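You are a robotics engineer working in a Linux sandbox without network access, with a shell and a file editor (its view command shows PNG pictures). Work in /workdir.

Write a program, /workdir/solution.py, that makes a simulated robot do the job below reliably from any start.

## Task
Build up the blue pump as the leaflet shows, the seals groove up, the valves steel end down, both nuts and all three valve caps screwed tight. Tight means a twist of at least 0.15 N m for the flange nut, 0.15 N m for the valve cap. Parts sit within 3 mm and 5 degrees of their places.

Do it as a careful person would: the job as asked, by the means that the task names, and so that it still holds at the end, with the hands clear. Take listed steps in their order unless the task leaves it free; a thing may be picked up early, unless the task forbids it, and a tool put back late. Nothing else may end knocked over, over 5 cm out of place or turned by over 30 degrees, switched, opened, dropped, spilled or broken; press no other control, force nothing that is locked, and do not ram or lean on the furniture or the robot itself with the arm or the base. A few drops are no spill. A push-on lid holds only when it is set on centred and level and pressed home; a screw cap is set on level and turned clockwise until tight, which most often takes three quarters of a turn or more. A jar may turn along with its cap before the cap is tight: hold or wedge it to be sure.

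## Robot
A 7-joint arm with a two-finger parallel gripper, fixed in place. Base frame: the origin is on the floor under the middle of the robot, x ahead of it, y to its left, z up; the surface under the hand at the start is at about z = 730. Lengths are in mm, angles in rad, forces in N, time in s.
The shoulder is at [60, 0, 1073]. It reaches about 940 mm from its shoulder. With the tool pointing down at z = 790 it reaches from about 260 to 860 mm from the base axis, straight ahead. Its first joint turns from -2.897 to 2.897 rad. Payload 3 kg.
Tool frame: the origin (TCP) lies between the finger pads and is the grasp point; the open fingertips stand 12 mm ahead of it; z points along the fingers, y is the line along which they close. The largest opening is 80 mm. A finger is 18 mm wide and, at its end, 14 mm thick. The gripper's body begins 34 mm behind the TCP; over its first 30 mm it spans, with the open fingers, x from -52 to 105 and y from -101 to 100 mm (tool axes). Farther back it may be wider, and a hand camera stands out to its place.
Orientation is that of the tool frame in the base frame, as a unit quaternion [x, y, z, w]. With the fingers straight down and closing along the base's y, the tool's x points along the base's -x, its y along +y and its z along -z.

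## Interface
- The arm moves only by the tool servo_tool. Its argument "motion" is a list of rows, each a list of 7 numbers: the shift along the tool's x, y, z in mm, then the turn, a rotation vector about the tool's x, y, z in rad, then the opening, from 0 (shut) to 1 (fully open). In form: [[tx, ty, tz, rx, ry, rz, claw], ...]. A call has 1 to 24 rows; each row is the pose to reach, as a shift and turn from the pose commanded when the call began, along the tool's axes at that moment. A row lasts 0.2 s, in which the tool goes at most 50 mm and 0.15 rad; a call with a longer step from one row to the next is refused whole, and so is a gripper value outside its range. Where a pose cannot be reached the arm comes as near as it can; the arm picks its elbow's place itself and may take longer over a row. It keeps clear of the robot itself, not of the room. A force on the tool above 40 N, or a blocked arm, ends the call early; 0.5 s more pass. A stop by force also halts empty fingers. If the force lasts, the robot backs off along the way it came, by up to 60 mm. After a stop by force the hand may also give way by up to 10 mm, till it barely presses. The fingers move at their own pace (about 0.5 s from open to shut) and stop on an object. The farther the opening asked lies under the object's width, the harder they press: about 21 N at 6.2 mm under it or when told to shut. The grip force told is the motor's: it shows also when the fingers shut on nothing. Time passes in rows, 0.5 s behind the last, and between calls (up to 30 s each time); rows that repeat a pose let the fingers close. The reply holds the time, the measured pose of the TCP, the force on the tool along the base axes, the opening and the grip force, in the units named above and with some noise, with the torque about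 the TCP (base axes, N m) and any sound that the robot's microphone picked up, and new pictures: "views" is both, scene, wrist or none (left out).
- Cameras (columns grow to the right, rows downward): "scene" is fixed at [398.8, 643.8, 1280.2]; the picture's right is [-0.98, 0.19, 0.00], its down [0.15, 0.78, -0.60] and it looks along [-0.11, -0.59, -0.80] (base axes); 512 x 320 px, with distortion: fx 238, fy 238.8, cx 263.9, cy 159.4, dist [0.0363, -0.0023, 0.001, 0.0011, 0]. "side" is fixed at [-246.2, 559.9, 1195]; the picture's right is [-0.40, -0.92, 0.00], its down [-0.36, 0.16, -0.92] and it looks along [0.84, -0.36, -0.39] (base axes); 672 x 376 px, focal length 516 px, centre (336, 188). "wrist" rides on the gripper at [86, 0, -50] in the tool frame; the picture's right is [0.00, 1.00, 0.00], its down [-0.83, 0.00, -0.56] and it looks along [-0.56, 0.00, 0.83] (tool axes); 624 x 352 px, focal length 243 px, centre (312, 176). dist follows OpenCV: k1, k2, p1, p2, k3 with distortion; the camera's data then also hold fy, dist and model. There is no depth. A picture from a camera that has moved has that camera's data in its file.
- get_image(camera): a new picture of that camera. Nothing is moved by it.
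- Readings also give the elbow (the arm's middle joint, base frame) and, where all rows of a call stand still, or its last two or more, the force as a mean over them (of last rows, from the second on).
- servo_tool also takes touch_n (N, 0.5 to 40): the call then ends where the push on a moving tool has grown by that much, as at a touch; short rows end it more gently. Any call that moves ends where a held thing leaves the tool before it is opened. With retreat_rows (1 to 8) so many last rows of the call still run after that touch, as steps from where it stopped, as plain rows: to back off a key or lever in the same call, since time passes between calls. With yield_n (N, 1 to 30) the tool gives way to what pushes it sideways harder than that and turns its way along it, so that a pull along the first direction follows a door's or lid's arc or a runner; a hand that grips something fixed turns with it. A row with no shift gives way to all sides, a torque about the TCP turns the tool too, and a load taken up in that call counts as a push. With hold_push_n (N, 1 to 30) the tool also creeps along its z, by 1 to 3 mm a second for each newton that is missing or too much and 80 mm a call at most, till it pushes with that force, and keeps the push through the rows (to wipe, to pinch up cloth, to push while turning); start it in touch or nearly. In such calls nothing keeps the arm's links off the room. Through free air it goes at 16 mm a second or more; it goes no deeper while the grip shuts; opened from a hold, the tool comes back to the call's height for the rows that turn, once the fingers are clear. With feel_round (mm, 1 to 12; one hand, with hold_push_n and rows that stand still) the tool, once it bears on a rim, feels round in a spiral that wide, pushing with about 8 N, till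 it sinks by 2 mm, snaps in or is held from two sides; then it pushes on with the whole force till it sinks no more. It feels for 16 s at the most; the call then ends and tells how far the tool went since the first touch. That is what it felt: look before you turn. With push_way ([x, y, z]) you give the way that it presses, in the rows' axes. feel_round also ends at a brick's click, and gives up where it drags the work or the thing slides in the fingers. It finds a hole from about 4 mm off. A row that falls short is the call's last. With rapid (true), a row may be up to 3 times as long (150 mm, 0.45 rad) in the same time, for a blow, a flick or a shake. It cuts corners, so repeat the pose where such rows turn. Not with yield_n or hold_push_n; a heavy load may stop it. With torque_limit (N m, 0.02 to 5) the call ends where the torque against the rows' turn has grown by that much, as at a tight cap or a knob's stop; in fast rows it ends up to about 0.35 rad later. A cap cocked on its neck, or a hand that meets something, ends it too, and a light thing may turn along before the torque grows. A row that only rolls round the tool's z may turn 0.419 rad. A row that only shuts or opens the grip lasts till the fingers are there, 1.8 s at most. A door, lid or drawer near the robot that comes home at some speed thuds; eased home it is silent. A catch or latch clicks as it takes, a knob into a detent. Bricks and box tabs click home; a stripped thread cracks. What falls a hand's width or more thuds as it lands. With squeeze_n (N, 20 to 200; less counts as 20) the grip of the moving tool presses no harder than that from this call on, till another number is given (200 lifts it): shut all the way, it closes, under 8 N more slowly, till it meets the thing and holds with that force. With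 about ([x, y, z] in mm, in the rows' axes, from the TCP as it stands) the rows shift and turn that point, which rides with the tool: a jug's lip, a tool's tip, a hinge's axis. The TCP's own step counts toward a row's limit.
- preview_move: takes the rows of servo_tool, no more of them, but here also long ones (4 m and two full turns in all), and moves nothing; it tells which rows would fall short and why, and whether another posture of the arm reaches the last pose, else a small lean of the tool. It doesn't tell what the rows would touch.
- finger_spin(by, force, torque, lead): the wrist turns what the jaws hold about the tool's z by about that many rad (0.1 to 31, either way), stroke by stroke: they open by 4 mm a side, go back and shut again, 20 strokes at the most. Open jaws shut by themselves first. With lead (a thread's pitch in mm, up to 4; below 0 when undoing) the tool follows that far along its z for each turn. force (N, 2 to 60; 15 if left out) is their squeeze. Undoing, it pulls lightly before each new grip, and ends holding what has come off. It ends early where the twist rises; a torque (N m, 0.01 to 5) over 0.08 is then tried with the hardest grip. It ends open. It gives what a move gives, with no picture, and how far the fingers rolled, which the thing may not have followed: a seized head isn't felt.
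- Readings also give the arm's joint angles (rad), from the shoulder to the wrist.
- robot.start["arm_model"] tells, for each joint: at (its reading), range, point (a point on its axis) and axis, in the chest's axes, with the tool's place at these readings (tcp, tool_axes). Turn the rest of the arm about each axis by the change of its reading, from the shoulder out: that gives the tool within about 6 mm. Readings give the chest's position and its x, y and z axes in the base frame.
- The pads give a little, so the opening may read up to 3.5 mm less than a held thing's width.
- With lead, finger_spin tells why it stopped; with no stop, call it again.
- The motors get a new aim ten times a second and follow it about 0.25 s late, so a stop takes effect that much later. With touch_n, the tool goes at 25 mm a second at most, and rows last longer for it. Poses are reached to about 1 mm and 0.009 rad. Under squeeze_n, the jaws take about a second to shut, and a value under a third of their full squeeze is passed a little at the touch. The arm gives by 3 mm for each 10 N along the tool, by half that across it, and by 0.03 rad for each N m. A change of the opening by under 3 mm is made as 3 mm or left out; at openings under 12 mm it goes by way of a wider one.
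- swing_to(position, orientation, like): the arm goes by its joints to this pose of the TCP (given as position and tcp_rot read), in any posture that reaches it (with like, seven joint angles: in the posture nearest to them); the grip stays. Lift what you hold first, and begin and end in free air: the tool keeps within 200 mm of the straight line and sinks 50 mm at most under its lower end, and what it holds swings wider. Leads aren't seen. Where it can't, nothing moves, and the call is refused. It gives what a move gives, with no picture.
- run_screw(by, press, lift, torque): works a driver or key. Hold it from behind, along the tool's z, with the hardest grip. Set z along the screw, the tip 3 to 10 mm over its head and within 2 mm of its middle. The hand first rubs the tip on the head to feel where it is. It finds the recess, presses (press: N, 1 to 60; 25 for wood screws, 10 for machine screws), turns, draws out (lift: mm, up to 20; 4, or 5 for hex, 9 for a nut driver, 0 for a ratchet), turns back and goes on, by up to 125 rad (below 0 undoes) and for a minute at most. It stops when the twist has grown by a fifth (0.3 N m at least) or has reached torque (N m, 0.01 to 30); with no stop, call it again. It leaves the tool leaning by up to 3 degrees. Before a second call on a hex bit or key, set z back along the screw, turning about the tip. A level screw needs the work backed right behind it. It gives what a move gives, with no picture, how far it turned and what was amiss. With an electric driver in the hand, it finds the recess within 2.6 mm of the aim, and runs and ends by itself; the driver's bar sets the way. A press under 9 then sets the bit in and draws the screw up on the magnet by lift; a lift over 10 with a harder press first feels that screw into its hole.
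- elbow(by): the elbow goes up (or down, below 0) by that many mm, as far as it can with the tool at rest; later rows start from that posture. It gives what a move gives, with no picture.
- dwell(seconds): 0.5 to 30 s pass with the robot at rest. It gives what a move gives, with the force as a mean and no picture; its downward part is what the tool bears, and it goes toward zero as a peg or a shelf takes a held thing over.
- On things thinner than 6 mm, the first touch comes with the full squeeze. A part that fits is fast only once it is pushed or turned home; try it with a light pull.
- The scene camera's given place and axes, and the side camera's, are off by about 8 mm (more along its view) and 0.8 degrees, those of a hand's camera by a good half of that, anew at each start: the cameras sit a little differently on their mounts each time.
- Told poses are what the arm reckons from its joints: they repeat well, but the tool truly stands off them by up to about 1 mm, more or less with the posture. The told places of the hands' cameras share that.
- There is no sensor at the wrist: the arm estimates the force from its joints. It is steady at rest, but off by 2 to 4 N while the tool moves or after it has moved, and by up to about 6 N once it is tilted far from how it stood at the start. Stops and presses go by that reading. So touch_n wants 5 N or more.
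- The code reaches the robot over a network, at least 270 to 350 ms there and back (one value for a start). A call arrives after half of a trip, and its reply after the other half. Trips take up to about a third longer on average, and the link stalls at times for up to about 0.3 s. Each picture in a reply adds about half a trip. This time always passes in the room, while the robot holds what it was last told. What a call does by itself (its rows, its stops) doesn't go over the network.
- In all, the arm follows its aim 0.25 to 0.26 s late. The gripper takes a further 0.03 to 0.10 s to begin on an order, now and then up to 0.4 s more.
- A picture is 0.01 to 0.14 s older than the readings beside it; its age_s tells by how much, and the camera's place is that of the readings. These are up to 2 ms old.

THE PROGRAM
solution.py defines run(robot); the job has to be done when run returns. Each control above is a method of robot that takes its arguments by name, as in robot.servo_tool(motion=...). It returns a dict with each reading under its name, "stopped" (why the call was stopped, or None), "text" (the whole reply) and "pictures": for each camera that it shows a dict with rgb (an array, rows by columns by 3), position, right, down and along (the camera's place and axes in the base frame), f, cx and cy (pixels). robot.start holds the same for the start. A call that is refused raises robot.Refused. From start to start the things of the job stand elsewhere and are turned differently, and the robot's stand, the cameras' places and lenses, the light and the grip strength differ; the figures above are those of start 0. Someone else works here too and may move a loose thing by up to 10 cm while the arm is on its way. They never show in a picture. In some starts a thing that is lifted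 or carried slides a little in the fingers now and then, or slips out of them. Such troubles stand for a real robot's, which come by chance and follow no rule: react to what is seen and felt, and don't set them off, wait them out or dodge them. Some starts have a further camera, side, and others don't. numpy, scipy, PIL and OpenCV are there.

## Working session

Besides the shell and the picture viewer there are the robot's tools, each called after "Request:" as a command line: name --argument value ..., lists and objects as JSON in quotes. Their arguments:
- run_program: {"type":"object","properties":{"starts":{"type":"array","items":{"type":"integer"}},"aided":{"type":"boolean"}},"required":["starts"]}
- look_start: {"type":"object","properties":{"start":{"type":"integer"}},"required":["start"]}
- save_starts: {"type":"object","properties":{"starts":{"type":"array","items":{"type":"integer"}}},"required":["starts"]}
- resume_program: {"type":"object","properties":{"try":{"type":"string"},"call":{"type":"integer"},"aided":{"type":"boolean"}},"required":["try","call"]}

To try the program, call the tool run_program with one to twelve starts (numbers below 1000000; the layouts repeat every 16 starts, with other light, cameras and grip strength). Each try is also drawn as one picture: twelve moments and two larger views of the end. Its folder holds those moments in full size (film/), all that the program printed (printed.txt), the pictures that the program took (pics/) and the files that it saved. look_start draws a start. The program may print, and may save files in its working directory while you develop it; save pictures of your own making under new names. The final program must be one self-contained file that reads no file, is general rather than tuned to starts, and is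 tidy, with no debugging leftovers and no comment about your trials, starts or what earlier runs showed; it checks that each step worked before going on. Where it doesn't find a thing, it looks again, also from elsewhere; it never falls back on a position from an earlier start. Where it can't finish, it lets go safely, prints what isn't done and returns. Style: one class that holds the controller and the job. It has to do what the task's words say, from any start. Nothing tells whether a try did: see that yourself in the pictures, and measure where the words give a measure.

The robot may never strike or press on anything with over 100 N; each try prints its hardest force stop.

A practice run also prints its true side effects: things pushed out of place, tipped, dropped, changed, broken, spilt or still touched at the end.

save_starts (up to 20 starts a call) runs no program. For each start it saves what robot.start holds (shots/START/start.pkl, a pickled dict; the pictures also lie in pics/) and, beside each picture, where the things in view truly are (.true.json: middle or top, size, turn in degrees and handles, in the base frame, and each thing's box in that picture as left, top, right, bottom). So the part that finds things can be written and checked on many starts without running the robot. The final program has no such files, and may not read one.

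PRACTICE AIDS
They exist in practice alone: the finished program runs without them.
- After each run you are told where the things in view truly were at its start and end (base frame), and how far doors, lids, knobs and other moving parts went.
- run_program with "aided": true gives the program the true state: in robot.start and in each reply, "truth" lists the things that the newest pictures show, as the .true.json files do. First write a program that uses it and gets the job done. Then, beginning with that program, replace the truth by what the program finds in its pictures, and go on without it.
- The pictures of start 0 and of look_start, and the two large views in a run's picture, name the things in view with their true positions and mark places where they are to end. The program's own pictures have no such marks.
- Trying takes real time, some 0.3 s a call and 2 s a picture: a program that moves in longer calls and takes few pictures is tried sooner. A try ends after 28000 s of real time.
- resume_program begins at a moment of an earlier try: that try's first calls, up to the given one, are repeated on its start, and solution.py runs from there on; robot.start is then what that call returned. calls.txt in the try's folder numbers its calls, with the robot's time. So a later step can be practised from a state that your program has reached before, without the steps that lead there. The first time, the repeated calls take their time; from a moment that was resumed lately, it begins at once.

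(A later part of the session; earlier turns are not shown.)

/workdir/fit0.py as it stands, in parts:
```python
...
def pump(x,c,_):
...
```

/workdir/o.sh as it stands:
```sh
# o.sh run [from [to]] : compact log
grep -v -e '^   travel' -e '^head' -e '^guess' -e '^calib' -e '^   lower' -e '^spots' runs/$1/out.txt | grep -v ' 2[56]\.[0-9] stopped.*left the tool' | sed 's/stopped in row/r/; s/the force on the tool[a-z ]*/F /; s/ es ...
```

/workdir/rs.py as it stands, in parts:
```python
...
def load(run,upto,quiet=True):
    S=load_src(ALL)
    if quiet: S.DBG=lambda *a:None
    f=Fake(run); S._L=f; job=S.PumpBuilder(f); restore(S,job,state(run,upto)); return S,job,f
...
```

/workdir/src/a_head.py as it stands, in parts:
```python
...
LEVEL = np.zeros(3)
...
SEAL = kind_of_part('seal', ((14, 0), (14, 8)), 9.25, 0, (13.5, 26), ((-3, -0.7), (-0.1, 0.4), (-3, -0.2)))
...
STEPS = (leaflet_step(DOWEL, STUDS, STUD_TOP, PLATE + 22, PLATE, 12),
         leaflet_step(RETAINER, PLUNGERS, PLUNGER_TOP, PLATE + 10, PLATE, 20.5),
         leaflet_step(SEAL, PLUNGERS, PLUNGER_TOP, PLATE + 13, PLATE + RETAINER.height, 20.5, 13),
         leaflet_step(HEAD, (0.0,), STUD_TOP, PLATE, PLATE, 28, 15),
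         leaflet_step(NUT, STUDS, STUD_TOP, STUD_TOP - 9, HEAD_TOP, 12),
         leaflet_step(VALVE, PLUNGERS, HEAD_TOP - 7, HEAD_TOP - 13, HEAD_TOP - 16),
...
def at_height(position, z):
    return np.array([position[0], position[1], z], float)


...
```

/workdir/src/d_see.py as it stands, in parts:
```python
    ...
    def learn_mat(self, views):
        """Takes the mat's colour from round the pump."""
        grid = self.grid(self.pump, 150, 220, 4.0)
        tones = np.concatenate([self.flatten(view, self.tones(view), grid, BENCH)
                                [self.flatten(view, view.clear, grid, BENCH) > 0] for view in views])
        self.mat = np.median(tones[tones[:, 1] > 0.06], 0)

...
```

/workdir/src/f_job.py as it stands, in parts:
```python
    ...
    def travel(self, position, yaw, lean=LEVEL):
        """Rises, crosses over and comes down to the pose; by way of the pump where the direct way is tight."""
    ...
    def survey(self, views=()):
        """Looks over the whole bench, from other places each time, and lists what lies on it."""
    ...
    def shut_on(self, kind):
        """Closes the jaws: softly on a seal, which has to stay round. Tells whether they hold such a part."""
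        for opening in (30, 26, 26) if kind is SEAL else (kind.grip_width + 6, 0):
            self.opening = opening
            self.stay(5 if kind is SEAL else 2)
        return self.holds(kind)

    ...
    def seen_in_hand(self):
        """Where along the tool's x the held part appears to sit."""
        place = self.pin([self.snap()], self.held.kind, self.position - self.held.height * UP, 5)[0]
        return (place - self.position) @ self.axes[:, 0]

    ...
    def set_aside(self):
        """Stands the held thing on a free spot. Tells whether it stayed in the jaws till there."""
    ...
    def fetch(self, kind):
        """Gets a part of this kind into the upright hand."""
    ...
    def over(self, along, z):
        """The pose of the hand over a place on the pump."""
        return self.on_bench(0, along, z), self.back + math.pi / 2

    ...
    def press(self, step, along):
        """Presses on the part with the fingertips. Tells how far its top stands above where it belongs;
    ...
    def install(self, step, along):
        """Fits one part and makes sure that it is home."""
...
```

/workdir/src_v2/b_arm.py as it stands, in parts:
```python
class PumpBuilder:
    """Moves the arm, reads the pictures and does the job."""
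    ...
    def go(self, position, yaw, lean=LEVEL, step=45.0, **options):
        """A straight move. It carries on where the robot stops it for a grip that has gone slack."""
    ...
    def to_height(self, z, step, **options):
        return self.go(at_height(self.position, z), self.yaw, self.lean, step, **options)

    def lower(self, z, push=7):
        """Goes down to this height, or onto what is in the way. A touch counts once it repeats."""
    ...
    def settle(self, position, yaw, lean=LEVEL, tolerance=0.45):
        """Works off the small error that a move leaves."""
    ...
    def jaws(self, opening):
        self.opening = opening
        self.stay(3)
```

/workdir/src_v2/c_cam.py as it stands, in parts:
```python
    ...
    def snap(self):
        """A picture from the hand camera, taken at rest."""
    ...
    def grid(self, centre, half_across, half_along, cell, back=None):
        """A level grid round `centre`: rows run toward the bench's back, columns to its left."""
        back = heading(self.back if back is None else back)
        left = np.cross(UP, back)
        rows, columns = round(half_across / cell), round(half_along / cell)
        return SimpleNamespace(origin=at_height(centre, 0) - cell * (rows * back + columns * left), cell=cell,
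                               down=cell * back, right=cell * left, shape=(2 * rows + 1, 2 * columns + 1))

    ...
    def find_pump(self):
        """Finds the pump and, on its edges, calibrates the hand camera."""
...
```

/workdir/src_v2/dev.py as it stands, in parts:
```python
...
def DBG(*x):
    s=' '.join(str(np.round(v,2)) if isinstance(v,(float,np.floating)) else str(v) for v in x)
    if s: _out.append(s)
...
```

```bash
cd /workdir && nproc && cat st.py && for r in 026_start28 026_start29; do echo == $r; sh o.sh $r | awk '/pick .* seal/{f=1} f{print}' | head -70; done
```

```text
2
import re,sys,glob,numpy as np,collections
np.set_printoptions(precision=2,suppress=True,linewidth=200)
H=collections.defaultdict(list); E=collections.defaultdict(list)
for f in sorted(sum([glob.glob(f'runs/{p}*/out.txt') for p in sys.argv[1:]],[])):
    kind=None; shut=None
    for l in open(f):
        if l.startswith('pick'): kind=l.split()[2]; shut=None; lean='[0. 0. 0.]' not in l and '[0 0 0]' not in l
        m=re.match(r'\s+inhand (\w+) #(\d+) w (\S+) f (\S+) tool \[(.*?)\] tilt (\d+)',l)
        if m:
            v=np.array(m[5].split(),float)
            if m[1]=='shut': shut=v; t0=int(m[6])
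            else:
                if m[1]=='hover': H[kind].append(v)
                if shut is not None and (np.linalg.norm(v-shut)>2.2 or int(m[6])>4): print(f.split('/')[1],kind,m[1],m[2],'w',m[3],'slide',v-shut,'tilt',t0,m[6])
        if 'left the tool' in l and kind!='seal': print(f.split('/')[1],kind,l.strip()[:80])
        if 'sound' in l: print(f.split('/')[1],kind,l.strip()[:80])
        if l.startswith('  refind'):
            m=re.search(r'str (\S+) share (\S+) true \[(.*?)\].*est \[(.*?)\]',l)
            if m:
                e=np.array(m[4].split(),float)-np.array(m[3].split(','),float)[:2]
                if np.linalg.norm(e)<5: E[kind].append((float(m[1]),float(m[2]),np.linalg.norm(e)))
                else: print(f.split('/')[1],kind,'moved',e,m[1],m[2])
for k,v in H.items():
    v=np.array(v); e=np.array(E[k]); print(k,len(v),'mean',v.mean(0),'sd',v.std(0),'max|x|',abs(v[:,0]).max(),' refind min str/share',e.min(0)[:2],'err mean/max',e[:,2].mean().round(2),e[:,2].max().round(2))
== 026_start28
pick 293 seal [365.79 549.7 ] yaw 1.83 [0. 0. 0.] 12
 refind seal [0.61 1.25] str 0.73 share 0.68 true [366, 551, 734] yaw 82.0 tilt 0 z [730, 738]
 down [ 0.4 -0.05 0.4 ] 
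 !! 301 [366.7, 550.9, 743.3] 21.4 r 2: the held thing left the tool; the commanded pose is 
 shut [ 0.4 -0.05 0.3 ] 26.4 6.1 
 inhand shut #304 w 26.4 f 6.1 tool [-1.04 -0.49 9.8 ] tilt 0 yaw 83.0
 inhand hover #309 w 26.0 f 0.1 tool [-76.22 -86.77 126.02] tilt 0 yaw 53.0 refit [0.17 0. ] -0.14 0.60
 press None
FAILED seal -50.0 317
things cap(609,-3) val(486,72) cap(591,55) val(662,300) nut(588,372) sea(513,381) sea(367,550) val(530,142) cap(610,289) sea(283,311) nut(762,170) str
pick 344 seal [366.68 550.48] yaw 1.83 [0. 0. 0.] 12
 refind seal [ 0.47 -0.01] str 0.71 share 0.56 true [366, 552, 734] yaw 83.0 tilt 0 z [730, 738]
 down [ 0.15 0.33 -0.1 ] 
 !! 354 [367.3, 550.8, 743.6] 21.2 r 4: the held thing left the tool; the commanded pose is 
 shut [0.15 0.23 0.1 ] 26.4 1.4 
 inhand shut #357 w 26.4 f 1.4 tool [-1.33 -0.05 9.6 ] tilt 0 yaw 83.0
 inhand hover #362 w 26.4 f 1.4 tool [-1.16 -0.03 9.9 ] tilt 0 yaw 113.0 refit [ 0. -0.16] -0.26 0.56
 press 14.7
FAILED seal -50.0 381
aside 381 [426.97 171.45 730. ] 6.72 12
 !! tilted 389 ('cup seal', 429, 172, 767, 24)
 inhand aside #389 w 27.5 f 7.0 tool [-2.04 0.05 12. ] tilt 24 yaw -4.0
pick 395 seal [426.8 171.6] yaw 13.01 [0. 0. 0.] 12
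 refind seal [1.59 0.86] str 0.73 share 0.75 true [428, 172, 734] yaw -1.0 tilt 0 z [730, 738]
 down [ 0.01 -0.36 0.2 ] 
 shut [-0.09 -0.26 0.4 ] 25.5 2.5 
 inhand shut #407 w 25.5 f 2.5 tool [ 0.4 -0.04 9.9 ] tilt 0 yaw -1.0
 inhand hover #412 w 25.5 f 2.2 tool [-0.79 -0.23 10.3 ] tilt 0 yaw 109.0 refit [0. 0.12] -0.15 0.54
 press 4.2
FAILED seal -50.0 435
aside 435 [426.97 171.45 730. ] 6.72 12
 !! tilted 442 ('cup seal', 422, 182, 767, 58)
 inhand aside #442 w 26.2 f 0.0 tool [-0.01 11.86 10.49] tilt 58 yaw 10.0
 !! tilted 446 ('cup seal', 482, 99, 917, 87)
 !! tilted 448 ('cup seal', 362, 221, 915, 88)
 !! tilted 450 ('cup seal', 241, 339, 915, 88)
 !! tilted 452 ('cup seal', 327, 425, 916, 88)
 !! tilted 454 ('cup seal', 447, 305, 917, 88)
 !! tilted 456 ('cup seal', 567, 185, 916, 88)
 !! tilted 459 ('cup seal', 553, 167, 917, 88)
 !! tilted 461 ('cup seal', 432, 286, 917, 89)
 !! tilted 463 ('cup seal', 309, 408, 915, 89)
 !! tilted 465 ('cup seal', 396, 495, 917, 89)
 !! tilted 467 ('cup seal', 518, 375, 916, 89)
 !! tilted 469 ('cup seal', 639, 253, 918, 89)
things cap(609,-4) cap(591,55) val(530,142) sea(513,381) nut(588,372) val(487,72) nut(762,170) val(662,300) cap(610,289) sea(283,311) str(202,484)1.5 
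pick 470 seal [283.28 311.06] yaw 0.87 [0. 0. 0.] 12
 !! sound 470 heard: thud
 !! tilted 473 ('cup seal', 640, 253, 744, 90)
 refind seal [-0.65 -0.37] str 0.73 share 0.54 true [282, 312, 734] yaw -100.0 tilt 0 z [730, 738]
 down [-0.23 0.42 -0.1 ] 
 !! 484 [282.4, 310.6, 743.8] 21.4 r 4: the held thing left the tool; the commanded pose is 
 shut [-0.13 -0.08 0.3 ] 26.2 1.1 
 inhand shut #487 w 26.2 f 1.1 tool [-0.58 -0.13 9.8 ] tilt 0 yaw -101.0
 inhand hover #492 w 26.2 f 1.3 tool [-1.01 0.14 10.1 ] tilt 0 yaw -15.0 refit [0.04 0.2 ] -0.15 0.51
 press -0.7
FITTED seal -50.0 site [505.9 265.02] true [506, 265, 808] yaw -13.0 tilt 0 z [804, 812] t 782.1
pick 507 seal [512.87 380.64] yaw 3.75 [0. 0. 0.] 8.5
 refind seal [0.64 0.22] str 0.68 share 0.76 true [513, 381, 734] yaw 53.0 tilt 0 z [730, 738]
 down [-0.31 0.05 0.9 ] 
 shut [ 0.19 0.25 -0.1 ] 25.5 2.1 
 inhand shut #522 w 25.5 f 2.1 tool [-0.61 -0.33 9.4 ] tilt 0 yaw 53.0
 inhand hover #527 w 25.5 f 2.1 tool [-1.11 -0.02 10. ] tilt 0 yaw -26.0 refit [0.34 0.03] -0.18 0.56
 press -0.8
FITTED seal 0.0 site [470.44 300.27] true [470, 301, 808] yaw -26.0 tilt 0 z [804, 812] t 838.5
things cap(591,55) cap(609,-4) nut(588,372) val(487,72) val(662,299) val(529,142) cap(610,289) nut(762,170) str(201,485)1.5 str(255,537)1.5 unk(567,23
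things cap(591,54) cap(609,-4) nut(588,372) val(487,72) cap(610,289) val(530,142) nut(762,170) val(662,299) str(202,484)1.5 str(254,537)1.5 unk(637,25
things cap(609,-3) val(530,142) cap(591,55) nut(588,372) val(487,72) val(662,300) nut(762,170) cap(610,289) str(202,484)1.5 str(255,537)1.5 unk(637,25
things cap(609,-3) nut(588,372) cap(591,55) val(662,300) val(530,143) val(487,72) nut(762,170) cap(610,290) str(201,485)1.5 str(255,537)1.5 unk(565,23
things cap(609,-4) cap(591,55) nut(588,372) val(486,72) val(662,299) cap(610,289) nut(762,170) val(530,143) str(202,484)1.5 str(254,537)1.5 unk(109,47
== 026_start29
pick 276 seal [290.14 622.67] yaw 2.01 [0. 0. 0.] 12
 refind seal [-0.56 -0.38] str 0.81 share 0.96 true [288, 623, 734] yaw 138.0 tilt 0 z [730, 738]
 down [0.12 0.01 0.6 ] 
 shut [0.02 0.01 0.5 ] 26.2 2.1 
 inhand shut #287 w 26.2 f 2.1 tool [-0.9 0.19 10. ] tilt 0 yaw 138.0
 inhand hover #292 w 25.9 f 1.0 tool [-1.28 -0.04 10.39] tilt 1 yaw 158.0 refit [-0.19 0.23] 0.06 0.70
 press -0.9
FITTED seal -50.0 site [435.92 335.01] true [435, 336, 808] yaw 158.0 tilt 0 z [804, 812] t 450.8
pick 308 seal [414.27 577.21] yaw 1.13 [0. 0. 0.] 12
 refind seal [-0.45 0.1 ] str 0.74 share 0.91 true [412, 578, 734] yaw 106.0 tilt 0 z [730, 738]
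 down [-0.02 -0.61 -0.1 ] 
 shut [ 0.18 -0.51 -0.7 ] 25.4 2.2 
 inhand shut #328 w 25.4 f 2.2 tool [-1.11 0.51 6.8 ] tilt 3 yaw 105.0
 inhand hover #333 w 25.4 f 2.6 tool [-1.61 0.21 7.7 ] tilt 3 yaw 175.0 refit [-0.32 0.18] 0.06 0.66
 press -1.1
FITTED seal 0.0 site [400.67 370.47] true [400, 371, 808] yaw 169.0 tilt 0 z [804, 812] t 509.1
pick 349 seal [ 55.4 438.74] yaw 3.67 [0. 0. 0.] 6
 refind seal [-0.75 -0.44] str 0.83 share 0.84 true [54, 439, 734] yaw -47.0 tilt 0 z [730, 738]
 down [-0.36 0.1 0.1 ] 
 !! 361 [54.3, 438.5, 743.8] 24.8 r 3: the held thing left the tool; the commanded pose is 
 shut [-0.36 0.2 0.3 ] 24.8 2.7 
 inhand shut #364 w 24.8 f 2.7 tool [ 0. -0.62 9.8 ] tilt 2 yaw -49.0
 inhand hover #369 w 24.8 f 2.6 tool [-0.52 0.1 9. ] tilt 2 yaw -125.0 refit [-0.36 -0. ] 0.04 0.74
 press 14.1
FAILED seal 50.0 392
aside 392 [214.1 404.98 730. ] 2.53 12
 !! tilted 396 ('cup seal', 214, 405, 768, 21)
 inhand aside #396 w 27.3 f 9.3 tool [-0.25 -0.17 11.1 ] tilt 21 yaw -121.0
pick 402 seal [213.8 405.3] yaw 8.72 [0. 0. 0.] 12
 refind seal [0.83 0.2 ] str 0.83 share 0.85 true [214, 406, 734] yaw -118.0 tilt 0 z [730, 738]
 down [-0.43 0.4 -0.4 ] 
 shut [ 0.17 -0.5 0.2 ] 26.2 1.7 
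 inhand shut #415 w 26.2 f 1.7 tool [-1.29 -0.22 9.7 ] tilt 0 yaw -118.0
 inhand hover #420 w 26.2 f 1.3 tool [-1.83 -0.49 9.69] tilt 0 yaw -123.0 refit [-0.2 0.16] 0.02 0.73
 press -1.5
FITTED seal 50.0 site [365.42 405.93] true [364, 406, 808] yaw -124.0 tilt 0 z [804, 812] t 640.6
pick 437 head [321.39 269.81] yaw 2.46 [0 0 0] 11.5
 refind head [-0.21 -0.18] str 1 share 0.77 true [320, 270, 755] yaw -39.0 tilt 0 z [730, 779]
 down [-0.78 0.37 0. ] 
 shut [ 0.02 -0.13 0.3 ] 47.5 32.9 
 inhand shut #446 w 47.5 f 32.9 tool [-1.17 0.38 16.31] tilt 0 yaw -39.0
 inhand hover #451 w 47.5 f 33.4 tool [-2.01 0.29 16.69] tilt 1 yaw -44.0 refit [-0.86 1.02] -0.14 0.19
 press 0.0
FITTED head 0.0 site [400.67 370.47] true [400, 371, 819] yaw -45.0 tilt 0 z [794, 843] t 693.5
pick 467 nut [598.69 367.47] yaw 1.48 [0. 0. 0.] 11.5
 refind nut [-0.08 0.61] str 0.86 share 0.94 true [598, 369, 737] yaw -28.0 tilt 0 z [730, 744]
 down [ 0.39 -0.48 0.4 ] 
 shut [ 0.09 -0.18 0.4 ] 16.5 33.1 
 inhand shut #478 w 16.5 f 33.1 tool [-1.99 0.87 10.41] tilt 0 yaw -33.0
 inhand hover #483 w 16.5 f 32.9 tool [-1.09 -0.72 10.3 ] tilt 0 yaw 16.0 refit [0.13 0.55] 0.31 0.77
 set 851.8
 spin [464.4 305.5 866.9] 12.01 26.5
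 spin [464.4 305.2 863.1] 12.01 26.5
 spin [464.4 304.7 859.2] 12.01 26.5
 spin [465.2 305.7 859.3] 1.88 the twist at the wrist rose to the torque asked for 26.5
 press 0.0
FITTED nut -92.0 site [465.53 305.22] true [465, 306, 850] yaw 1.0 tilt 0 z [843, 857] t 904.0
pick 510 nut [537.96 97.71] yaw 5.93 [ 0. -0.1 0. ] 11.5
 refind nut [0.18 0.43] str 0.86 share 0.83 true [538, 99, 737] yaw 40.0 tilt 0 z [730, 744]
 down [-0.04 0.15 0. ] 
 shut [-0.14 -0.05 -0.3 ] 16.5 33.0 
 inhand shut #520 w 16.5 f 33.0 tool [1.23 0.84 9.63] tilt 0 yaw 40.0
aside 522 [314.14 284.47 730. ] 1.31 11.5
 inhand aside #526 w 16.5 f 32.9 tool [ 1.43 -0.15 10.91] tilt 0 yaw 135.0
pick 532 nut [314.7 284.7] yaw 7.5 [0. 0. 0.] 11.5
 refind nut [ 4. -4.5] str 0.09 share 0.0 true [250, 349, 737] yaw 133.0 tilt 1 z [730, 744]
things val(491,222) val(502,149) val(552,232) cap(587,198) cap(347,148) nut(251,349) cap(417,476) str(133,556)1.5 str(186,608)1.5 unk(41,543)1.4
pick 563 nut [250.88 349.47] yaw 1.22 [0. 0. 0.] 11.5
 refind nut [-0.12 -0.12] str 0.77 share 0.83 true [250, 349, 737] yaw 133.0 tilt 0 z [730, 744]
 down [-0.16 0.35 -0.7 ] 
```

View /workdir/start0/pics/000_side.png

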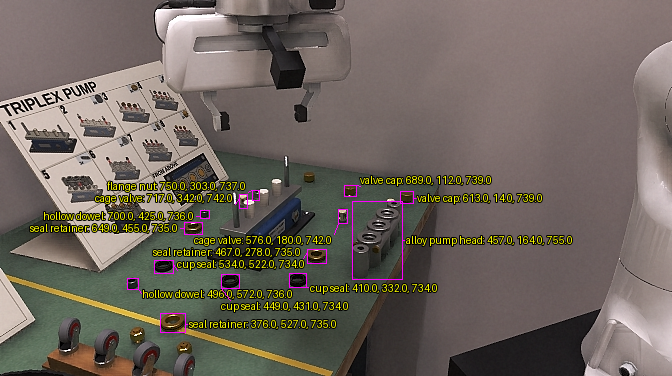

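```bash
cd /workdir && python3 -c "
import json,glob
f=sorted(glob.glob('shots/0/pics/*true.json')+glob.glob('shots/0/*true.json'))[0]
d=json.load(open(f)); T=d['things'] if isinstance(d,dict) else d
seen=set()
for t in T:
    if t['name'] not in seen: seen.add(t['name']); print({k:v for k,v in t.items() if k!='box'})
"; cat cl.py; for r in runs/02[2356]*; do awk -v r=$r '/^pick/{k=$3} k=="seal" && /inhand hover/{w=$5;f=$7;t=$9" "$10" "$11" "$12; lo=""} k=="seal" && /^   lower/{lo=lo" "$2} k=="seal" && /press/{print r,"w",w,"f",f,t,"|",lo,"|",$0; lo=""}' $r/out.txt; done | sed 's/runs.//' | cut -c1-150
```

```text
{'name': 'alloy pump head', 'centre': [457.0, 164.0, 755.0], 'size': [210.0, 48.0, 49.0], 'yaw': -46.0, 'tilt': 0, 'foot_top_z': [730.0, 779.0]}
{'name': 'hollow dowel', 'centre': [700.0, 425.0, 736.0], 'size': [15.0, 15.0, 12.0], 'yaw': 68.0, 'tilt': 0, 'foot_top_z': [730.0, 742.0]}
{'name': 'seal retainer', 'centre': [376.0, 527.0, 735.0], 'size': [32.0, 32.0, 10.0], 'yaw': 139.0, 'tilt': 0, 'foot_top_z': [730.0, 740.0]}
{'name': 'cup seal', 'centre': [410.0, 332.0, 734.0], 'size': [28.0, 28.0, 8.0], 'yaw': 84.0, 'tilt': 0, 'foot_top_z': [730.0, 738.0]}
{'name': 'cage valve', 'centre': [583.0, 69.0, 742.0], 'size': [16.0, 16.0, 24.0], 'yaw': 85.0, 'tilt': 0, 'foot_top_z': [730.0, 754.0]}
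{'name': 'flange nut', 'centre': [750.0, 303.0, 737.0], 'size': [24.0, 24.0, 14.0], 'yaw': 44.0, 'tilt': 0, 'foot_top_z': [730.0, 744.0]}
{'name': 'valve cap', 'centre': [613.0, 14.0, 739.0], 'size': [28.0, 24.0, 19.0], 'yaw': 90.0, 'tilt': 0, 'foot_top_z': [730.0, 749.0]}
import pickle,sys,numpy as np
np.set_printoptions(precision=2,suppress=True,linewidth=200)
C=pickle.load(open(f'runs/{sys.argv[1]}/log.pkl','rb'))
for i in range(int(sys.argv[2]),int(sys.argv[3])+1):
    n,kw,r=C[i]
    if n=='get_image': print(i,'img'); continue
    m=kw.get('motion'); o={k:v for k,v in kw.items() if k not in('motion','views')}
    print(i,n[:5],(f'{len(m)}x',np.round(m[-1],1)[[0,1,2,5]].tolist(),round(m[-1][6]*80,1)) if m else '',*[f'{k[:5]}={v}' for k,v in o.items()],'t',r['time_s'],r['position'],'F',r['wrist_force'],'w',r['gripper_width'],r['grasp_force'],*([np.array(r['joint angles'])] if len(sys.argv)>4 else []),(r.get('stopped') or '')[11:50])
025_start10 w 26.3 f 1.3 [ 0.07 0.24 10. |  |   press -1.0  [-2.1 -0.8  8.7]
025_start10 w 26.2 f 0.9 [-0.6 0.2 9. ] |  |   press -1.1  [-0.1  1.   6.4]
025_start10 w 26.0 f 1.5 [-0.68 0.14 7.2 ] |  |   press -0.6  [-0.4 -0.2  6.7]
025_start14 w 26.4 f 1.4 [-1.22 0.79 9.7 ] |  |   press -0.5  [-0.4  0.2  5.5]
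025_start14 w 26.4 f 1.0 [-1.94 0.91 10.7 ] |  |   press 0.0  [-1.4 -0.2  8.3]
025_start14 w 26.3 f 1.8 [-0.83 -0. 8.2 ] |  |   press -0.7  [-2.4 -1.8  9.8]
025_start2 w 25.2 f 2.2 [-0.33 -0.09 10. ] |  |   press -0.6  [-1.3 -0.3  6.2]
025_start2 w 26.3 f 1.1 [-0.39 0.28 10.4 ] |  |   press -0.2  [-1.8  0.5  8.4]
025_start2 w 26.3 f 1.3 [-1.21 0.11 8.3 ] |  |   press -0.2  [0.2 0.1 4.9]
025_start4 w 26.2 f 1.8 [-0.68 0.59 9.4 ] |  |   press -0.8  [-0.3 -1.1  5.1]
025_start4 w 26.0 f 1.5 [-0.88 0.34 9.09] tilt |  |   press -0.6  [ 2.5 -0.6  3.4]
025_start4 w 26.3 f 1.8 [-1.25 0.19 10.1 ] |  |   press -0.7  [ 2.5 -1.3  5.2]
026_start25 w 26.2 f 2.0 [-0.8 0.37 9.8 ] |  0.7 3.2 3.9 |   press -0.6
026_start25 w 26.6 f 0.9 [-0.04 -0.1 9.2 ] |  3.8 2.9 3.3 4.0 |   press -0.5
026_start25 w 26.2 f 1.4 [-0.4 -0.18 7.8 ] |  8.1 0.6 3.0 4.1 |   press -0.4
026_start28 w 26.0 f 0.1 [-76.22 -86.77 126.02] tilt |  0.0 |   press None
026_start28 w 26.4 f 1.4 [-1.16 -0.03 9.9 ] |  0.7 19.8 19.2 |   press 14.7
026_start28 w 25.5 f 2.2 [-0.79 -0.23 10.3 ] |  0.7 8.9 8.7 |   press 4.2
026_start28 w 26.2 f 1.3 [-1.01 0.14 10.1 ] |  7.1 2.2 -0.8 2.7 3.8 |   press -0.7
026_start28 w 25.5 f 2.1 [-1.11 -0.02 10. ] |  6.4 1.1 -0.2 2.4 3.7 |   press -0.8
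026_start29 w 25.9 f 1.0 [-1.28 -0.04 10.39] tilt |  4.1 1.1 0.7 3.0 3.6 |   press -0.9
026_start29 w 25.4 f 2.6 [-1.61 0.21 7.7 ] |  6.7 3.1 1.7 -0.4 3.4 3.4 |   press -1.1
026_start29 w 24.8 f 2.6 [-0.52 0.1 9. ] |  11.9 7.4 2.8 1.9 19.0 18.6 |   press 14.1
026_start29 w 26.2 f 1.3 [-1.83 -0.49 9.69] tilt |  6.1 3.0 2.9 3.9 3.0 |   press -1.5
026_start31 w 26.4 f 1.1 [-0.51 0.36 7.6 ] |  4.5 0.9 4.8 5.0 |   press 0.5
026_start31 w 26.1 f 1.1 [ 0.93 0.97 10.81] |  2.1 2.0 4.0 3.3 |   press -1.2
026_start31 w 26.1 f 1.4 [ 0.56 0.19 10.2 |  8.1 2.2 1.3 5.2 5.0 |   press 0.5
```

```bash
cd /workdir && cat rs.py; python3 cl.py 026_start28 352 381; python3 cl.py 026_start29 369 392
```

```text
"""Replays a run's own solution.py on its logged replies up to a call; gives the job's state there."""
from rp import *
class Stop(BaseException): pass
class Play:
    Refused=type('Refused',(Exception,),{})
    def __init__(s,run,upto):
        s.f=Fake(run); s.start=s.f.start; s.i=0; s.upto=upto; s.files={x[5]:x[1] for x in s.f.shots}
    def __getattr__(s,name):
        def g(**kw):
            if s.i>=s.upto: raise Stop
            s.i+=1; n,k,r=s.f.calls[s.i]; assert n==name,(s.i,n,name)
            if r.get('pictures'):
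                r=dict(r); r['pictures']={c:dict(p,rgb=np.array(Image.open(s.files[s.i]).convert('RGB'))) for c,p in r['pictures'].items()}
            return r
        return g
def state(run,upto):
    """plain-data state after call `upto`"""
    cache=f'/workdir/v/st_{os.path.basename(run)}_{upto}.pkl'
    if os.path.exists(cache): return pickle.load(open(cache,'rb'))
    m=types.ModuleType('old'); exec(compile(open(run+'/solution.py').read(),run+'/solution.py','exec'),m.__dict__)
    m._L=m._Log(Play(run,upto)); job=m.PumpBuilder(m._L)
    if hasattr(m,'SETUP'): m.SETUP(job)
    try: (m.DEV(job) if hasattr(m,'DEV') else job.build())
    except Stop: pass
    d={k:v for k,v in vars(job).items() if k not in('robot','to_do')}
    d['done']=17-len(job.to_do) if hasattr(job,'to_do') else 0
    d['things']=[dict(vars(t),kind=t.kind.name) for t in job.things]
    d['held']=job.held and dict(vars(job.held),kind=job.held.kind.name)
    pickle.dump(d,open(cache,'wb')); return d
def restore(S,job,d):
    K={k.name:k for k in list(vars(S).values())[::-1] if isinstance(k,types.SimpleNamespace) and hasattr(k,'rings')}
    for k,v in d.items():
        if k not in('things','held','done'): setattr(job,k,v)
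    job.things=[types.SimpleNamespace(**dict(t,kind=K[t['kind']])) for t in d['things']]
    job.held=d['held'] and types.SimpleNamespace(**dict(d['held'],kind=K[d['held']['kind']]))
    job.to_do=job.to_do[d['done']:]
ALL=['a_head.py','b_arm.py','c_cam.py','d_see.py','e_plan.py','f_job.py']
def load(run,upto,quiet=True):
    S=load_src(ALL)
    if quiet: S.DBG=lambda *a:None
    f=Fake(run); S._L=f; job=S.PumpBuilder(f); restore(S,job,state(run,upto)); return S,job,f
def views(job,f,a,b):
    W=[x for x in f.shots if x[0]=='wrist']; return [view(job,f,k) for k,x in enumerate(W) if a<=x[5]<=b]
352 servo ('6x', [-0.7, -0.5, 16.4, -0.0], 39.0) touch=8 t 535.6 [367.3, 550.8, 743.4] F [0.9, -1.5, 1.1] w 38.9 0.1 
353 servo ('5x', [0.0, 0.0, 0.0, 0.0], 30.0) t 537.5 [367.3, 550.8, 743.6] F [0.8, -1.5, 1.2] w 29.9 0.0 
354 servo ('5x', [0.0, 0.0, 0.0, 0.0], 26.0) t 539.1 [367.3, 550.8, 743.6] F [1.0, -1.6, 1.2] w 21.2 12.3 row 4: the held thing left the tool; th
355 servo ('5x', [0.0, 0.0, 0.0, 0.0], 26.0) t 541.4 [367.3, 550.7, 743.6] F [0.8, -1.5, 1.4] w 26.4 1.4 
356 img
357 img
358 servo ('3x', [0.0, 0.0, -15.0, 0.0], 26.0) t 544.0 [367.5, 550.5, 758.4] F [0.9, -2.0, -1.1] w 26.4 1.4 
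359 servo ('5x', [-0.2, -0.2, -146.6, -0.0], 26.0) t 545.9 [367.0, 550.5, 904.5] F [0.6, 0.0, 0.6] w 26.4 1.6 
360 servo ('8x', [311.7, -60.5, -0.5, -0.5], 26.0) t 548.6 [506.2, 265.3, 906.0] F [0.9, -0.9, 0.7] w 26.4 1.1 
361 servo ('2x', [0.1, 0.6, 45.4, 0.0], 26.0) t 549.9 [505.8, 265.2, 859.9] F [0.6, -1.6, 0.8] w 26.4 1.4 
362 img
363 img
364 servo ('5x', [-0.1, -0.1, 19.3, 0.0], 26.0) touch=8 t 552.9 [506.1, 265.3, 840.6] F [0.2, -0.8, 2.1] w 26.4 1.6 
365 servo ('10x', [-0.1, -0.0, 20.0, 0.0], 26.0) touch=7 t 556.0 [505.2, 265.3, 821.3] F [-0.9, -0.9, 2.0] w 26.2 1.0 
366 servo ('3x', [0.0, 0.0, 0.0, 0.0], 39.0) t 557.6 [505.3, 265.3, 821.3] F [0.1, -0.2, 1.1] w 39.4 0.0 
367 servo ('4x', [0.0, 0.0, -20.0, 0.0], 39.0) t 559.3 [505.4, 265.3, 841.5] F [0.5, -0.9, 0.5] w 39.4 0.1 
368 servo ('1x', [0.0, 0.0, -6.5, -0.0], 39.0) t 560.4 [505.4, 265.3, 847.5] F [0.5, -1.2, 0.1] w 39.4 0.2 
369 servo ('1x', [0.6, -0.2, 0.0, -0.0], 20.5) t 562.0 [506.8, 264.7, 847.5] F [0.3, -1.4, 1.0] w 20.4 0.0 
370 servo ('2x', [0.0, 0.0, 0.0, 0.0], 20.5) t 563.3 [506.8, 264.7, 847.6] F [0.4, -1.2, 1.1] w 20.4 0.0 
371 servo ('1x', [-0.6, 0.3, 0.0, -0.0], 20.5) t 564.5 [505.8, 265.2, 847.2] F [0.7, -1.2, 1.1] w 20.4 0.0 
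372 servo ('14x', [0.1, 0.0, 27.7, 0.0], 20.5) touch=13 t 567.1 [507.2, 265.3, 839.3] F [0.5, -1.1, 3.7] w 20.4 0.2 row 9: the force on the tool changed by
373 servo ('10x', [0.0, -0.0, 19.8, -0.0], 20.5) touch=13 t 569.0 [506.9, 264.7, 838.7] F [-1.2, -2.0, 5.1] w 20.6 0.1 row 5: the force on the tool changed by
374 servo ('2x', [-0.0, 0.0, -10.0, -0.0], 20.5) t 570.4 [505.7, 264.6, 847.7] F [-0.1, -0.8, 0.6] w 20.4 0.0 
375 servo ('3x', [0.0, 0.0, 0.0, 0.0], 42.0) t 572.0 [505.7, 264.9, 847.9] F [-0.1, -0.5, 0.6] w 42.3 0.1 
376 servo ('8x', [0.1, 0.0, 15.7, 0.0], 42.0) touch=7 t 574.5 [505.9, 265.1, 832.5] F [-1.5, -0.4, 1.8] w 42.3 0.1 
377 servo ('5x', [0.0, 0.0, 0.0, 0.0], 30.0) t 576.5 [505.8, 265.0, 832.4] F [-1.5, -0.4, 1.5] w 30.4 0.1 
378 servo ('5x', [0.0, 0.0, 0.0, 0.0], 26.0) t 578.8 [505.6, 264.9, 832.5] F [-1.6, -0.4, 1.9] w 27.5 6.1 
379 servo ('5x', [0.0, 0.0, 0.0, 0.0], 26.0) t 580.7 [505.6, 264.9, 832.6] F [-1.6, -0.2, 2.2] w 27.5 6.1 
380 servo ('10x', [-0.1, -0.0, -28.3, 0.0], 26.0) touch=25 t 583.5 [505.8, 265.0, 860.3] F [-0.5, -1.0, 0.3] w 27.5 6.7 
381 servo ('2x', [-0.2, -0.0, -44.7, 0.0], 26.0) t 584.9 [506.0, 264.6, 904.9] F [0.5, -0.6, 0.1] w 27.5 6.5 
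369 img
370 img
371 servo ('6x', [-0.1, 0.1, 20.2, 0.0], 26.0) touch=8 t 542.7 [365.7, 406.1, 841.6] F [0.8, 0.1, 2.0] w 24.8 2.6 
372 servo ('11x', [-0.1, 0.1, 20.8, -0.0], 26.0) touch=7 t 545.1 [365.3, 406.1, 832.7] F [0.2, -0.7, 0.3] w 24.8 3.0 row 7: the force on the tool changed by
373 servo ('6x', [-0.0, 0.1, 11.9, -0.0], 26.0) touch=7 t 546.9 [366.0, 405.5, 828.2] F [0.1, 0.4, -0.1] w 24.8 2.2 row 5: the force on the tool changed by
374 servo ('4x', [-0.0, 0.0, 7.4, -0.0], 26.0) touch=7 t 548.8 [365.8, 405.1, 823.6] F [0.6, -0.7, 0.1] w 24.8 3.1 row 4: the force on the tool changed by
375 servo ('2x', [-0.0, 0.0, 2.8, -0.0], 26.0) touch=7 t 550.0 [366.0, 405.7, 822.7] F [-0.1, -2.9, 2.6] w 24.6 2.2 
376 servo ('3x', [0.0, 0.0, 0.0, 0.0], 39.0) t 551.6 [365.9, 405.7, 820.8] F [0.4, 0.2, 1.4] w 38.6 0.1 
377 servo ('4x', [0.1, -0.1, -20.0, 0.0], 39.0) t 553.2 [366.0, 405.7, 841.3] F [0.8, -0.8, -1.2] w 38.6 0.1 
378 servo ('1x', [0.0, -0.0, -6.7, 0.0], 39.0) t 554.2 [365.6, 405.4, 847.1] F [0.1, 0.5, -1.4] w 38.6 0.1 
379 servo ('1x', [-0.5, -0.3, -0.0, 0.0], 20.5) t 555.7 [365.8, 406.6, 847.7] F [0.8, 0.3, 0.1] w 20.8 0.1 
380 servo ('2x', [0.0, 0.0, 0.0, 0.0], 20.5) t 557.0 [365.8, 406.5, 847.7] F [0.9, 0.3, 0.0] w 20.8 0.0 
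381 servo ('1x', [0.1, 0.5, 0.0, -0.0], 20.5) t 557.9 [365.0, 405.6, 847.6] F [0.4, -1.6, 0.6] w 20.8 0.1 
382 servo ('1x', [0.0, -0.4, -0.1, -0.0], 20.5) t 559.0 [365.3, 405.6, 847.6] F [1.3, -0.1, 1.4] w 20.8 0.0 
383 servo ('15x', [0.1, 0.1, 28.1, 0.0], 20.5) touch=13 t 561.8 [365.5, 407.5, 838.5] F [-2.0, 1.1, 3.5] w 20.8 0.7 row 10: the force on the tool changed b
384 servo ('10x', [0.1, 0.1, 19.0, 0.0], 20.5) touch=13 t 563.7 [366.1, 406.6, 838.1] F [0.8, -0.9, 2.4] w 20.8 0.4 row 5: the force on the tool changed by
385 servo ('2x', [-0.1, -0.0, -10.0, 0.0], 20.5) t 565.0 [365.9, 406.0, 847.7] F [1.4, 0.3, -0.4] w 20.8 0.0 
386 servo ('3x', [0.0, 0.0, 0.0, 0.0], 42.0) t 566.5 [365.9, 406.2, 847.7] F [1.4, 0.3, -0.6] w 41.6 0.1 
387 servo ('9x', [0.1, 0.1, 16.1, 0.0], 42.0) touch=7 t 569.2 [366.0, 406.4, 831.4] F [0.1, -0.6, 0.7] w 41.6 0.0 
388 servo ('5x', [0.0, 0.0, 0.0, 0.0], 30.0) t 571.2 [365.7, 406.1, 831.5] F [-0.8, -1.8, 1.2] w 30.0 0.7 
389 servo ('5x', [0.0, 0.0, 0.0, 0.0], 26.0) t 573.0 [365.4, 405.3, 831.5] F [-2.6, -3.2, 1.1] w 27.3 9.8 
390 servo ('5x', [0.0, 0.0, 0.0, 0.0], 26.0) t 574.8 [365.4, 405.3, 831.5] F [-2.7, -3.1, 1.3] w 27.3 9.1 
391 servo ('10x', [-0.2, 0.1, -28.9, 0.0], 26.0) touch=25 t 577.6 [365.7, 406.7, 860.6] F [1.6, 0.8, -1.7] w 27.3 9.8 
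392 servo ('2x', [-0.2, -0.1, -44.4, 0.0], 26.0) t 578.8 [366.3, 405.7, 904.8] F [-0.2, -1.0, -0.6] w 27.3 9.1 
```

```bash
cd /workdir && cat > x/pre.py <<'E'

def SHOW(job,name,tag='',near=None):
    job.snap(); T=_L.truth or []
    T=[t for t in (T['things'] if isinstance(T,dict) else T) if name in t['name']]
    t=min(T,key=lambda t:np.linalg.norm(np.array(t['centre'])-job.position),default=None)
    DBG('  ',tag,len(_L.calls)-1,job.position,'w',job.width,job.squeeze,t and (t['centre'],t['tilt'],t['foot_top_z']))
    return t
def BEGIN(job):
    views = job.find_pump()[1:7]
    job.learn_mat(views)
    job.bench = job.grid(job.pump, 350, 440, 2.0)
    job.fixed = np.zeros(job.bench.shape, np.float32)
    job.survey(views)
def _run(robot):
    job=PumpBuilder(robot); BEGIN(job); DEV(job)
E
cat > mkx.sh <<'E'
cd /workdir && cat src/a_head.py src/b_arm.py src/c_cam.py src/d_see.py src/e_plan.py src/f_job.py src/dev.py x/pre.py $1 > solution.py && python3 -m py_compile solution.py
E
cat > x/seal.py <<'E'
def DEV(job):
    step=STEPS[2]; along=50.0
    job.install(STEPS[1],along)
    zero=None
    flip=1 if int(job.pump[0])%2 else -1
    for how,d in (('A',0),('A',1.5),('A',-1.5),('A',2.3),('A',-2.3),('B',1.0),('B',-1.0),('B',1.6),('B',-1.6)):
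        d*=flip
        if not job.held:
            job.fetch(SEAL); zero=None
            job.travel(*job.over(along, step.rim+job.held.height+25))
        h=job.held.height
        site,yaw=job.over(along,step.rim+h+2.5)
        if zero is not None: site=at_height(zero,site[2])
        else: d=0 if how=='A' else d
        job.to_height(site[2],4)
        job.settle(site+d*job.axes[:,0],yaw,tolerance=0.25)
        DBG('TRIAL',how,d,'fresh' if zero is None else '','seen',job.seen_in_hand(),'zero-site',(site-job.over(along,site[2])[0])@job.axes)
        job.to_height(step.rim+h-0.5,1.5)
        DBG('   off',(job.position-site)@job.axes,'foot',job.position[2]-h)
        if how=='B':
            job.lower(step.release+h)
        job.jaws(39); job.held=None
        job.to_height(step.rim+h+14,6)
        t=SHOW(job,'cup seal','released')
        job.press(step,along)
        t=SHOW(job,'cup seal','pressed')
        if t['foot_top_z'][1]>813.5:
            job.lower(820,25); DBG('   hard',job.position[2]-824,job.force); job.to_height(846,5)
            t=SHOW(job,'cup seal','pressed hard')
        if t['foot_top_z'][1]>813.5:
            job.jaws(42)
            for turned in (0.7,-0.7):
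                p,yaw=job.over(along,t['centre'][2]+9.5)
                job.go(at_height(p,846),yaw+turned); job.go(p,yaw+turned,step=3,touch_n=10); job.settle(p,yaw+turned)
                job.jaws(30); job.jaws(26); SHOW(job,'cup seal','squeezed'); job.jaws(42)
                job.to_height(846,6)
            t=SHOW(job,'cup seal','centred')
            job.press(step,along)
            t=SHOW(job,'cup seal','pressed again')
        # take it back
        if t['foot_top_z'][1]>835 or math.dist(t['centre'][:2],job.position[:2])>8:
            job.survey(); continue
        job.jaws(42); job.settle(*job.over(along,job.position[2]))
        job.lower(t['centre'][2]+9.5); job.shut_on(SEAL)
        job.held=SimpleNamespace(kind=SEAL,height=job.position[2]-t['centre'][2]+4,turned=0,grip=SimpleNamespace(lean=LEVEL,opening=39))
        h=job.held.height
        job.to_height(step.rim+h-4,2); job.settle(*job.over(along,job.position[2]),tolerance=0.25); zero=job.position.copy()
        job.to_height(step.rim+h+4,2)
        t2=SHOW(job,'cup seal','lifted')
        job.held.height=job.position[2]-t2['centre'][2]+4
        if t2['tilt']>5 or abs(job.held.height-13.5)>2.6:
            if t2['centre'][2]<826: job.held=None; job.jaws(42); DBG('NOT LIFTED'); return
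            job.set_aside()
E
sh mkx.sh x/seal.py
```

```text
(no output)
```

Request:
run_program --starts '[28,29,2]' --aided true

```text
start 28: the program ran to its end; ended at 677 s after 456 calls; force stops 1, the hardest at 40 N; side effects: tp seal1 is still touched; picture: runs/041_start28/film.png
truly, at the start (base frame, mm): alloy pump head middle [360.0, 151.0, 755.0], turned -65.0 degrees; hollow dowel middle [294.0, 522.0, 736.0], turned 141.0 degrees; hollow dowel middle [215.0, 401.0, 736.0], turned -180.0 degrees; seal retainer middle [329.0, 342.0, 735.0], turned 34.0 degrees; cup seal middle [282.0, 312.0, 734.0], turned -100.0 degrees; cage valve middle [486.0, 72.0, 742.0], turned -56.0 degrees; seal retainer middle [268.0, 422.0, 735.0], turned 169.0 degrees; cup seal middle [366.0, 551.0, 734.0], turned 82.0 degrees; cage valve middle [529.0, 142.0, 742.0], turned -6.0 degrees; seal retainer middle [423.0, 233.0, 735.0], turned 141.0 degrees; cup seal middle [513.0, 381.0, 734.0], turned 53.0 degrees; cage valve middle [662.0, 300.0, 742.0], turned -29.0 degrees; flange nut middle [589.0, 372.0, 737.0], turned 178.0 degrees; flange nut middle [763.0, 170.0, 737.0], turned 101.0 degrees; valve cap middle [609.0, -4.0, 739.0], turned -133.0 degrees; valve cap middle [591.0, 55.0, 739.0], turned -32.0 degrees
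truly, at the end (base frame, mm): alloy pump head middle [360.0, 151.0, 755.0], turned -65.0 degrees; hollow dowel middle [294.0, 522.0, 736.0], turned 141.0 degrees; hollow dowel middle [215.0, 401.0, 736.0], turned -180.0 degrees; seal retainer middle [329.0, 342.0, 735.0], turned 34.0 degrees; cup seal middle [282.0, 312.0, 734.0], turned -100.0 degrees; cage valve middle [486.0, 72.0, 742.0], turned -56.0 degrees; seal retainer middle [435.0, 336.0, 799.0], turned 135.0 degrees; cup seal middle [433.0, 337.0, 830.0], turned 105.0 degrees; cage valve middle [529.0, 142.0, 742.0], turned -6.0 degrees; seal retainer middle [423.0, 233.0, 735.0], turned 141.0 degrees; cup seal middle [513.0, 381.0, 734.0], turned 53.0 degrees; cage valve middle [662.0, 300.0, 742.0], turned -29.0 degrees; flange nut middle [589.0, 372.0, 737.0], turned 178.0 degrees; flange nut middle [763.0, 170.0, 737.0], turned 101.0 degrees; valve cap middle [609.0, -4.0, 739.0], turned -133.0 degrees; valve cap middle [591.0, 55.0, 739.0], turned -32.0 degrees

start 29: the program ran to its end; ended at 991 s after 682 calls; force stops 0; side effects: tp seal1 is still touched; picture: runs/041_start29/film.png
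truly, at the start (base frame, mm): alloy pump head middle [326.0, 271.0, 755.0], turned -42.0 degrees; hollow dowel middle [544.0, 312.0, 736.0], turned 15.0 degrees; hollow dowel middle [318.0, 363.0, 736.0], turned -180.0 degrees; seal retainer middle [157.0, 407.0, 735.0], turned -63.0 degrees; cup seal middle [54.0, 439.0, 734.0], turned -47.0 degrees; cage valve middle [502.0, 150.0, 742.0], turned -15.0 degrees; seal retainer middle [319.0, 675.0, 735.0], turned 178.0 degrees; cup seal middle [288.0, 623.0, 734.0], turned 138.0 degrees; cage valve middle [490.0, 223.0, 742.0], turned -20.0 degrees; seal retainer middle [258.0, 471.0, 735.0], turned 151.0 degrees; cup seal middle [412.0, 578.0, 734.0], turned 106.0 degrees; cage valve middle [551.0, 233.0, 742.0], turned -4.0 degrees; flange nut middle [538.0, 99.0, 737.0], turned 40.0 degrees; flange nut middle [598.0, 369.0, 737.0], turned -28.0 degrees; valve cap middle [347.0, 149.0, 739.0], turned -122.0 degrees; valve cap middle [587.0, 199.0, 739.0], turned 43.0 degrees
truly, at the end (base frame, mm): alloy pump head middle [326.0, 271.0, 755.0], turned -42.0 degrees; hollow dowel middle [544.0, 312.0, 736.0], turned 15.0 degrees; hollow dowel middle [318.0, 363.0, 736.0], turned -180.0 degrees; seal retainer middle [364.0, 407.0, 799.0], turned -48.0 degrees; cup seal middle [429.0, 435.0, 744.0], turned -113.0 degrees; cage valve middle [502.0, 150.0, 742.0], turned -15.0 degrees; seal retainer middle [319.0, 675.0, 735.0], turned 178.0 degrees; cup seal middle [364.0, 407.0, 830.0], turned 143.0 degrees; cage valve middle [490.0, 223.0, 742.0], turned -20.0 degrees; seal retainer middle [258.0, 471.0, 735.0], turned 151.0 degrees; cup seal middle [397.0, 394.0, 798.0], turned -21.0 degrees; cage valve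 middle [551.0, 233.0, 742.0], turned -4.0 degrees; flange nut middle [538.0, 99.0, 737.0], turned 40.0 degrees; flange nut middle [598.0, 369.0, 737.0], turned -28.0 degrees; valve cap middle [347.0, 149.0, 739.0], turned -122.0 degrees; valve cap middle [587.0, 199.0, 739.0], turned 43.0 degrees

start 2: the program ran to its end; ended at 798 s after 555 calls; force stops 0; side effects: tp seal0 is still touched; picture: runs/041_start2/film.png
truly, at the start (base frame, mm): alloy pump head middle [336.0, -422.0, 755.0], turned 62.0 degrees; hollow dowel middle [620.0, -505.0, 736.0], turned 34.0 degrees; hollow dowel middle [441.0, -273.0, 736.0], turned -43.0 degrees; seal retainer middle [444.0, -600.0, 735.0], turned -122.0 degrees; cup seal middle [475.0, -147.0, 734.0], turned 62.0 degrees; cage valve middle [239.0, -390.0, 742.0], turned -163.0 degrees; seal retainer middle [723.0, -527.0, 735.0], turned -122.0 degrees; cup seal middle [559.0, -478.0, 734.0], turned 42.0 degrees; cage valve middle [233.0, -631.0, 742.0], turned -140.0 degrees; seal retainer middle [496.0, -523.0, 735.0], turned 70.0 degrees; cup seal middle [582.0, -412.0, 734.0], turned -46.0 degrees; cage valve middle [326.0, -689.0, 742.0], turned -80.0 degrees; flange nut middle [517.0, -592.0, 737.0], turned -62.0 degrees; flange nut middle [142.0, -692.0, 737.0], turned 78.0 degrees; valve cap middle [305.0, -328.0, 739.0], turned 5.0 degrees; valve cap middle [235.0, -717.0, 739.0], turned 170.0 degrees
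truly, at the end (base frame, mm): alloy pump head middle [336.0, -422.0, 755.0], turned 62.0 degrees; hollow dowel middle [620.0, -505.0, 736.0], turned 34.0 degrees; hollow dowel middle [441.0, -273.0, 736.0], turned -43.0 degrees; seal retainer middle [442.0, -470.0, 799.0], turned 171.0 degrees; cup seal middle [442.0, -470.0, 830.0], turned 58.0 degrees; cage valve middle [239.0, -390.0, 742.0], turned -163.0 degrees; seal retainer middle [723.0, -527.0, 735.0], turned -122.0 degrees; cup seal middle [559.0, -478.0, 734.0], turned 42.0 degrees; cage valve middle [233.0, -631.0, 742.0], turned -140.0 degrees; seal retainer middle [496.0, -523.0, 735.0], turned 70.0 degrees; cup seal middle [582.0, -412.0, 734.0], turned -46.0 degrees; cage valve middle [326.0, -689.0, 742.0], turned -80.0 degrees; flange nut middle [517.0, -592.0, 737.0], turned -62.0 degrees; flange nut middle [142.0, -692.0, 737.0], turned 78.0 degrees; valve cap middle [305.0, -328.0, 739.0], turned 5.0 degrees; valve cap middle [235.0, -717.0, 739.0], turned 170.0 degrees
```

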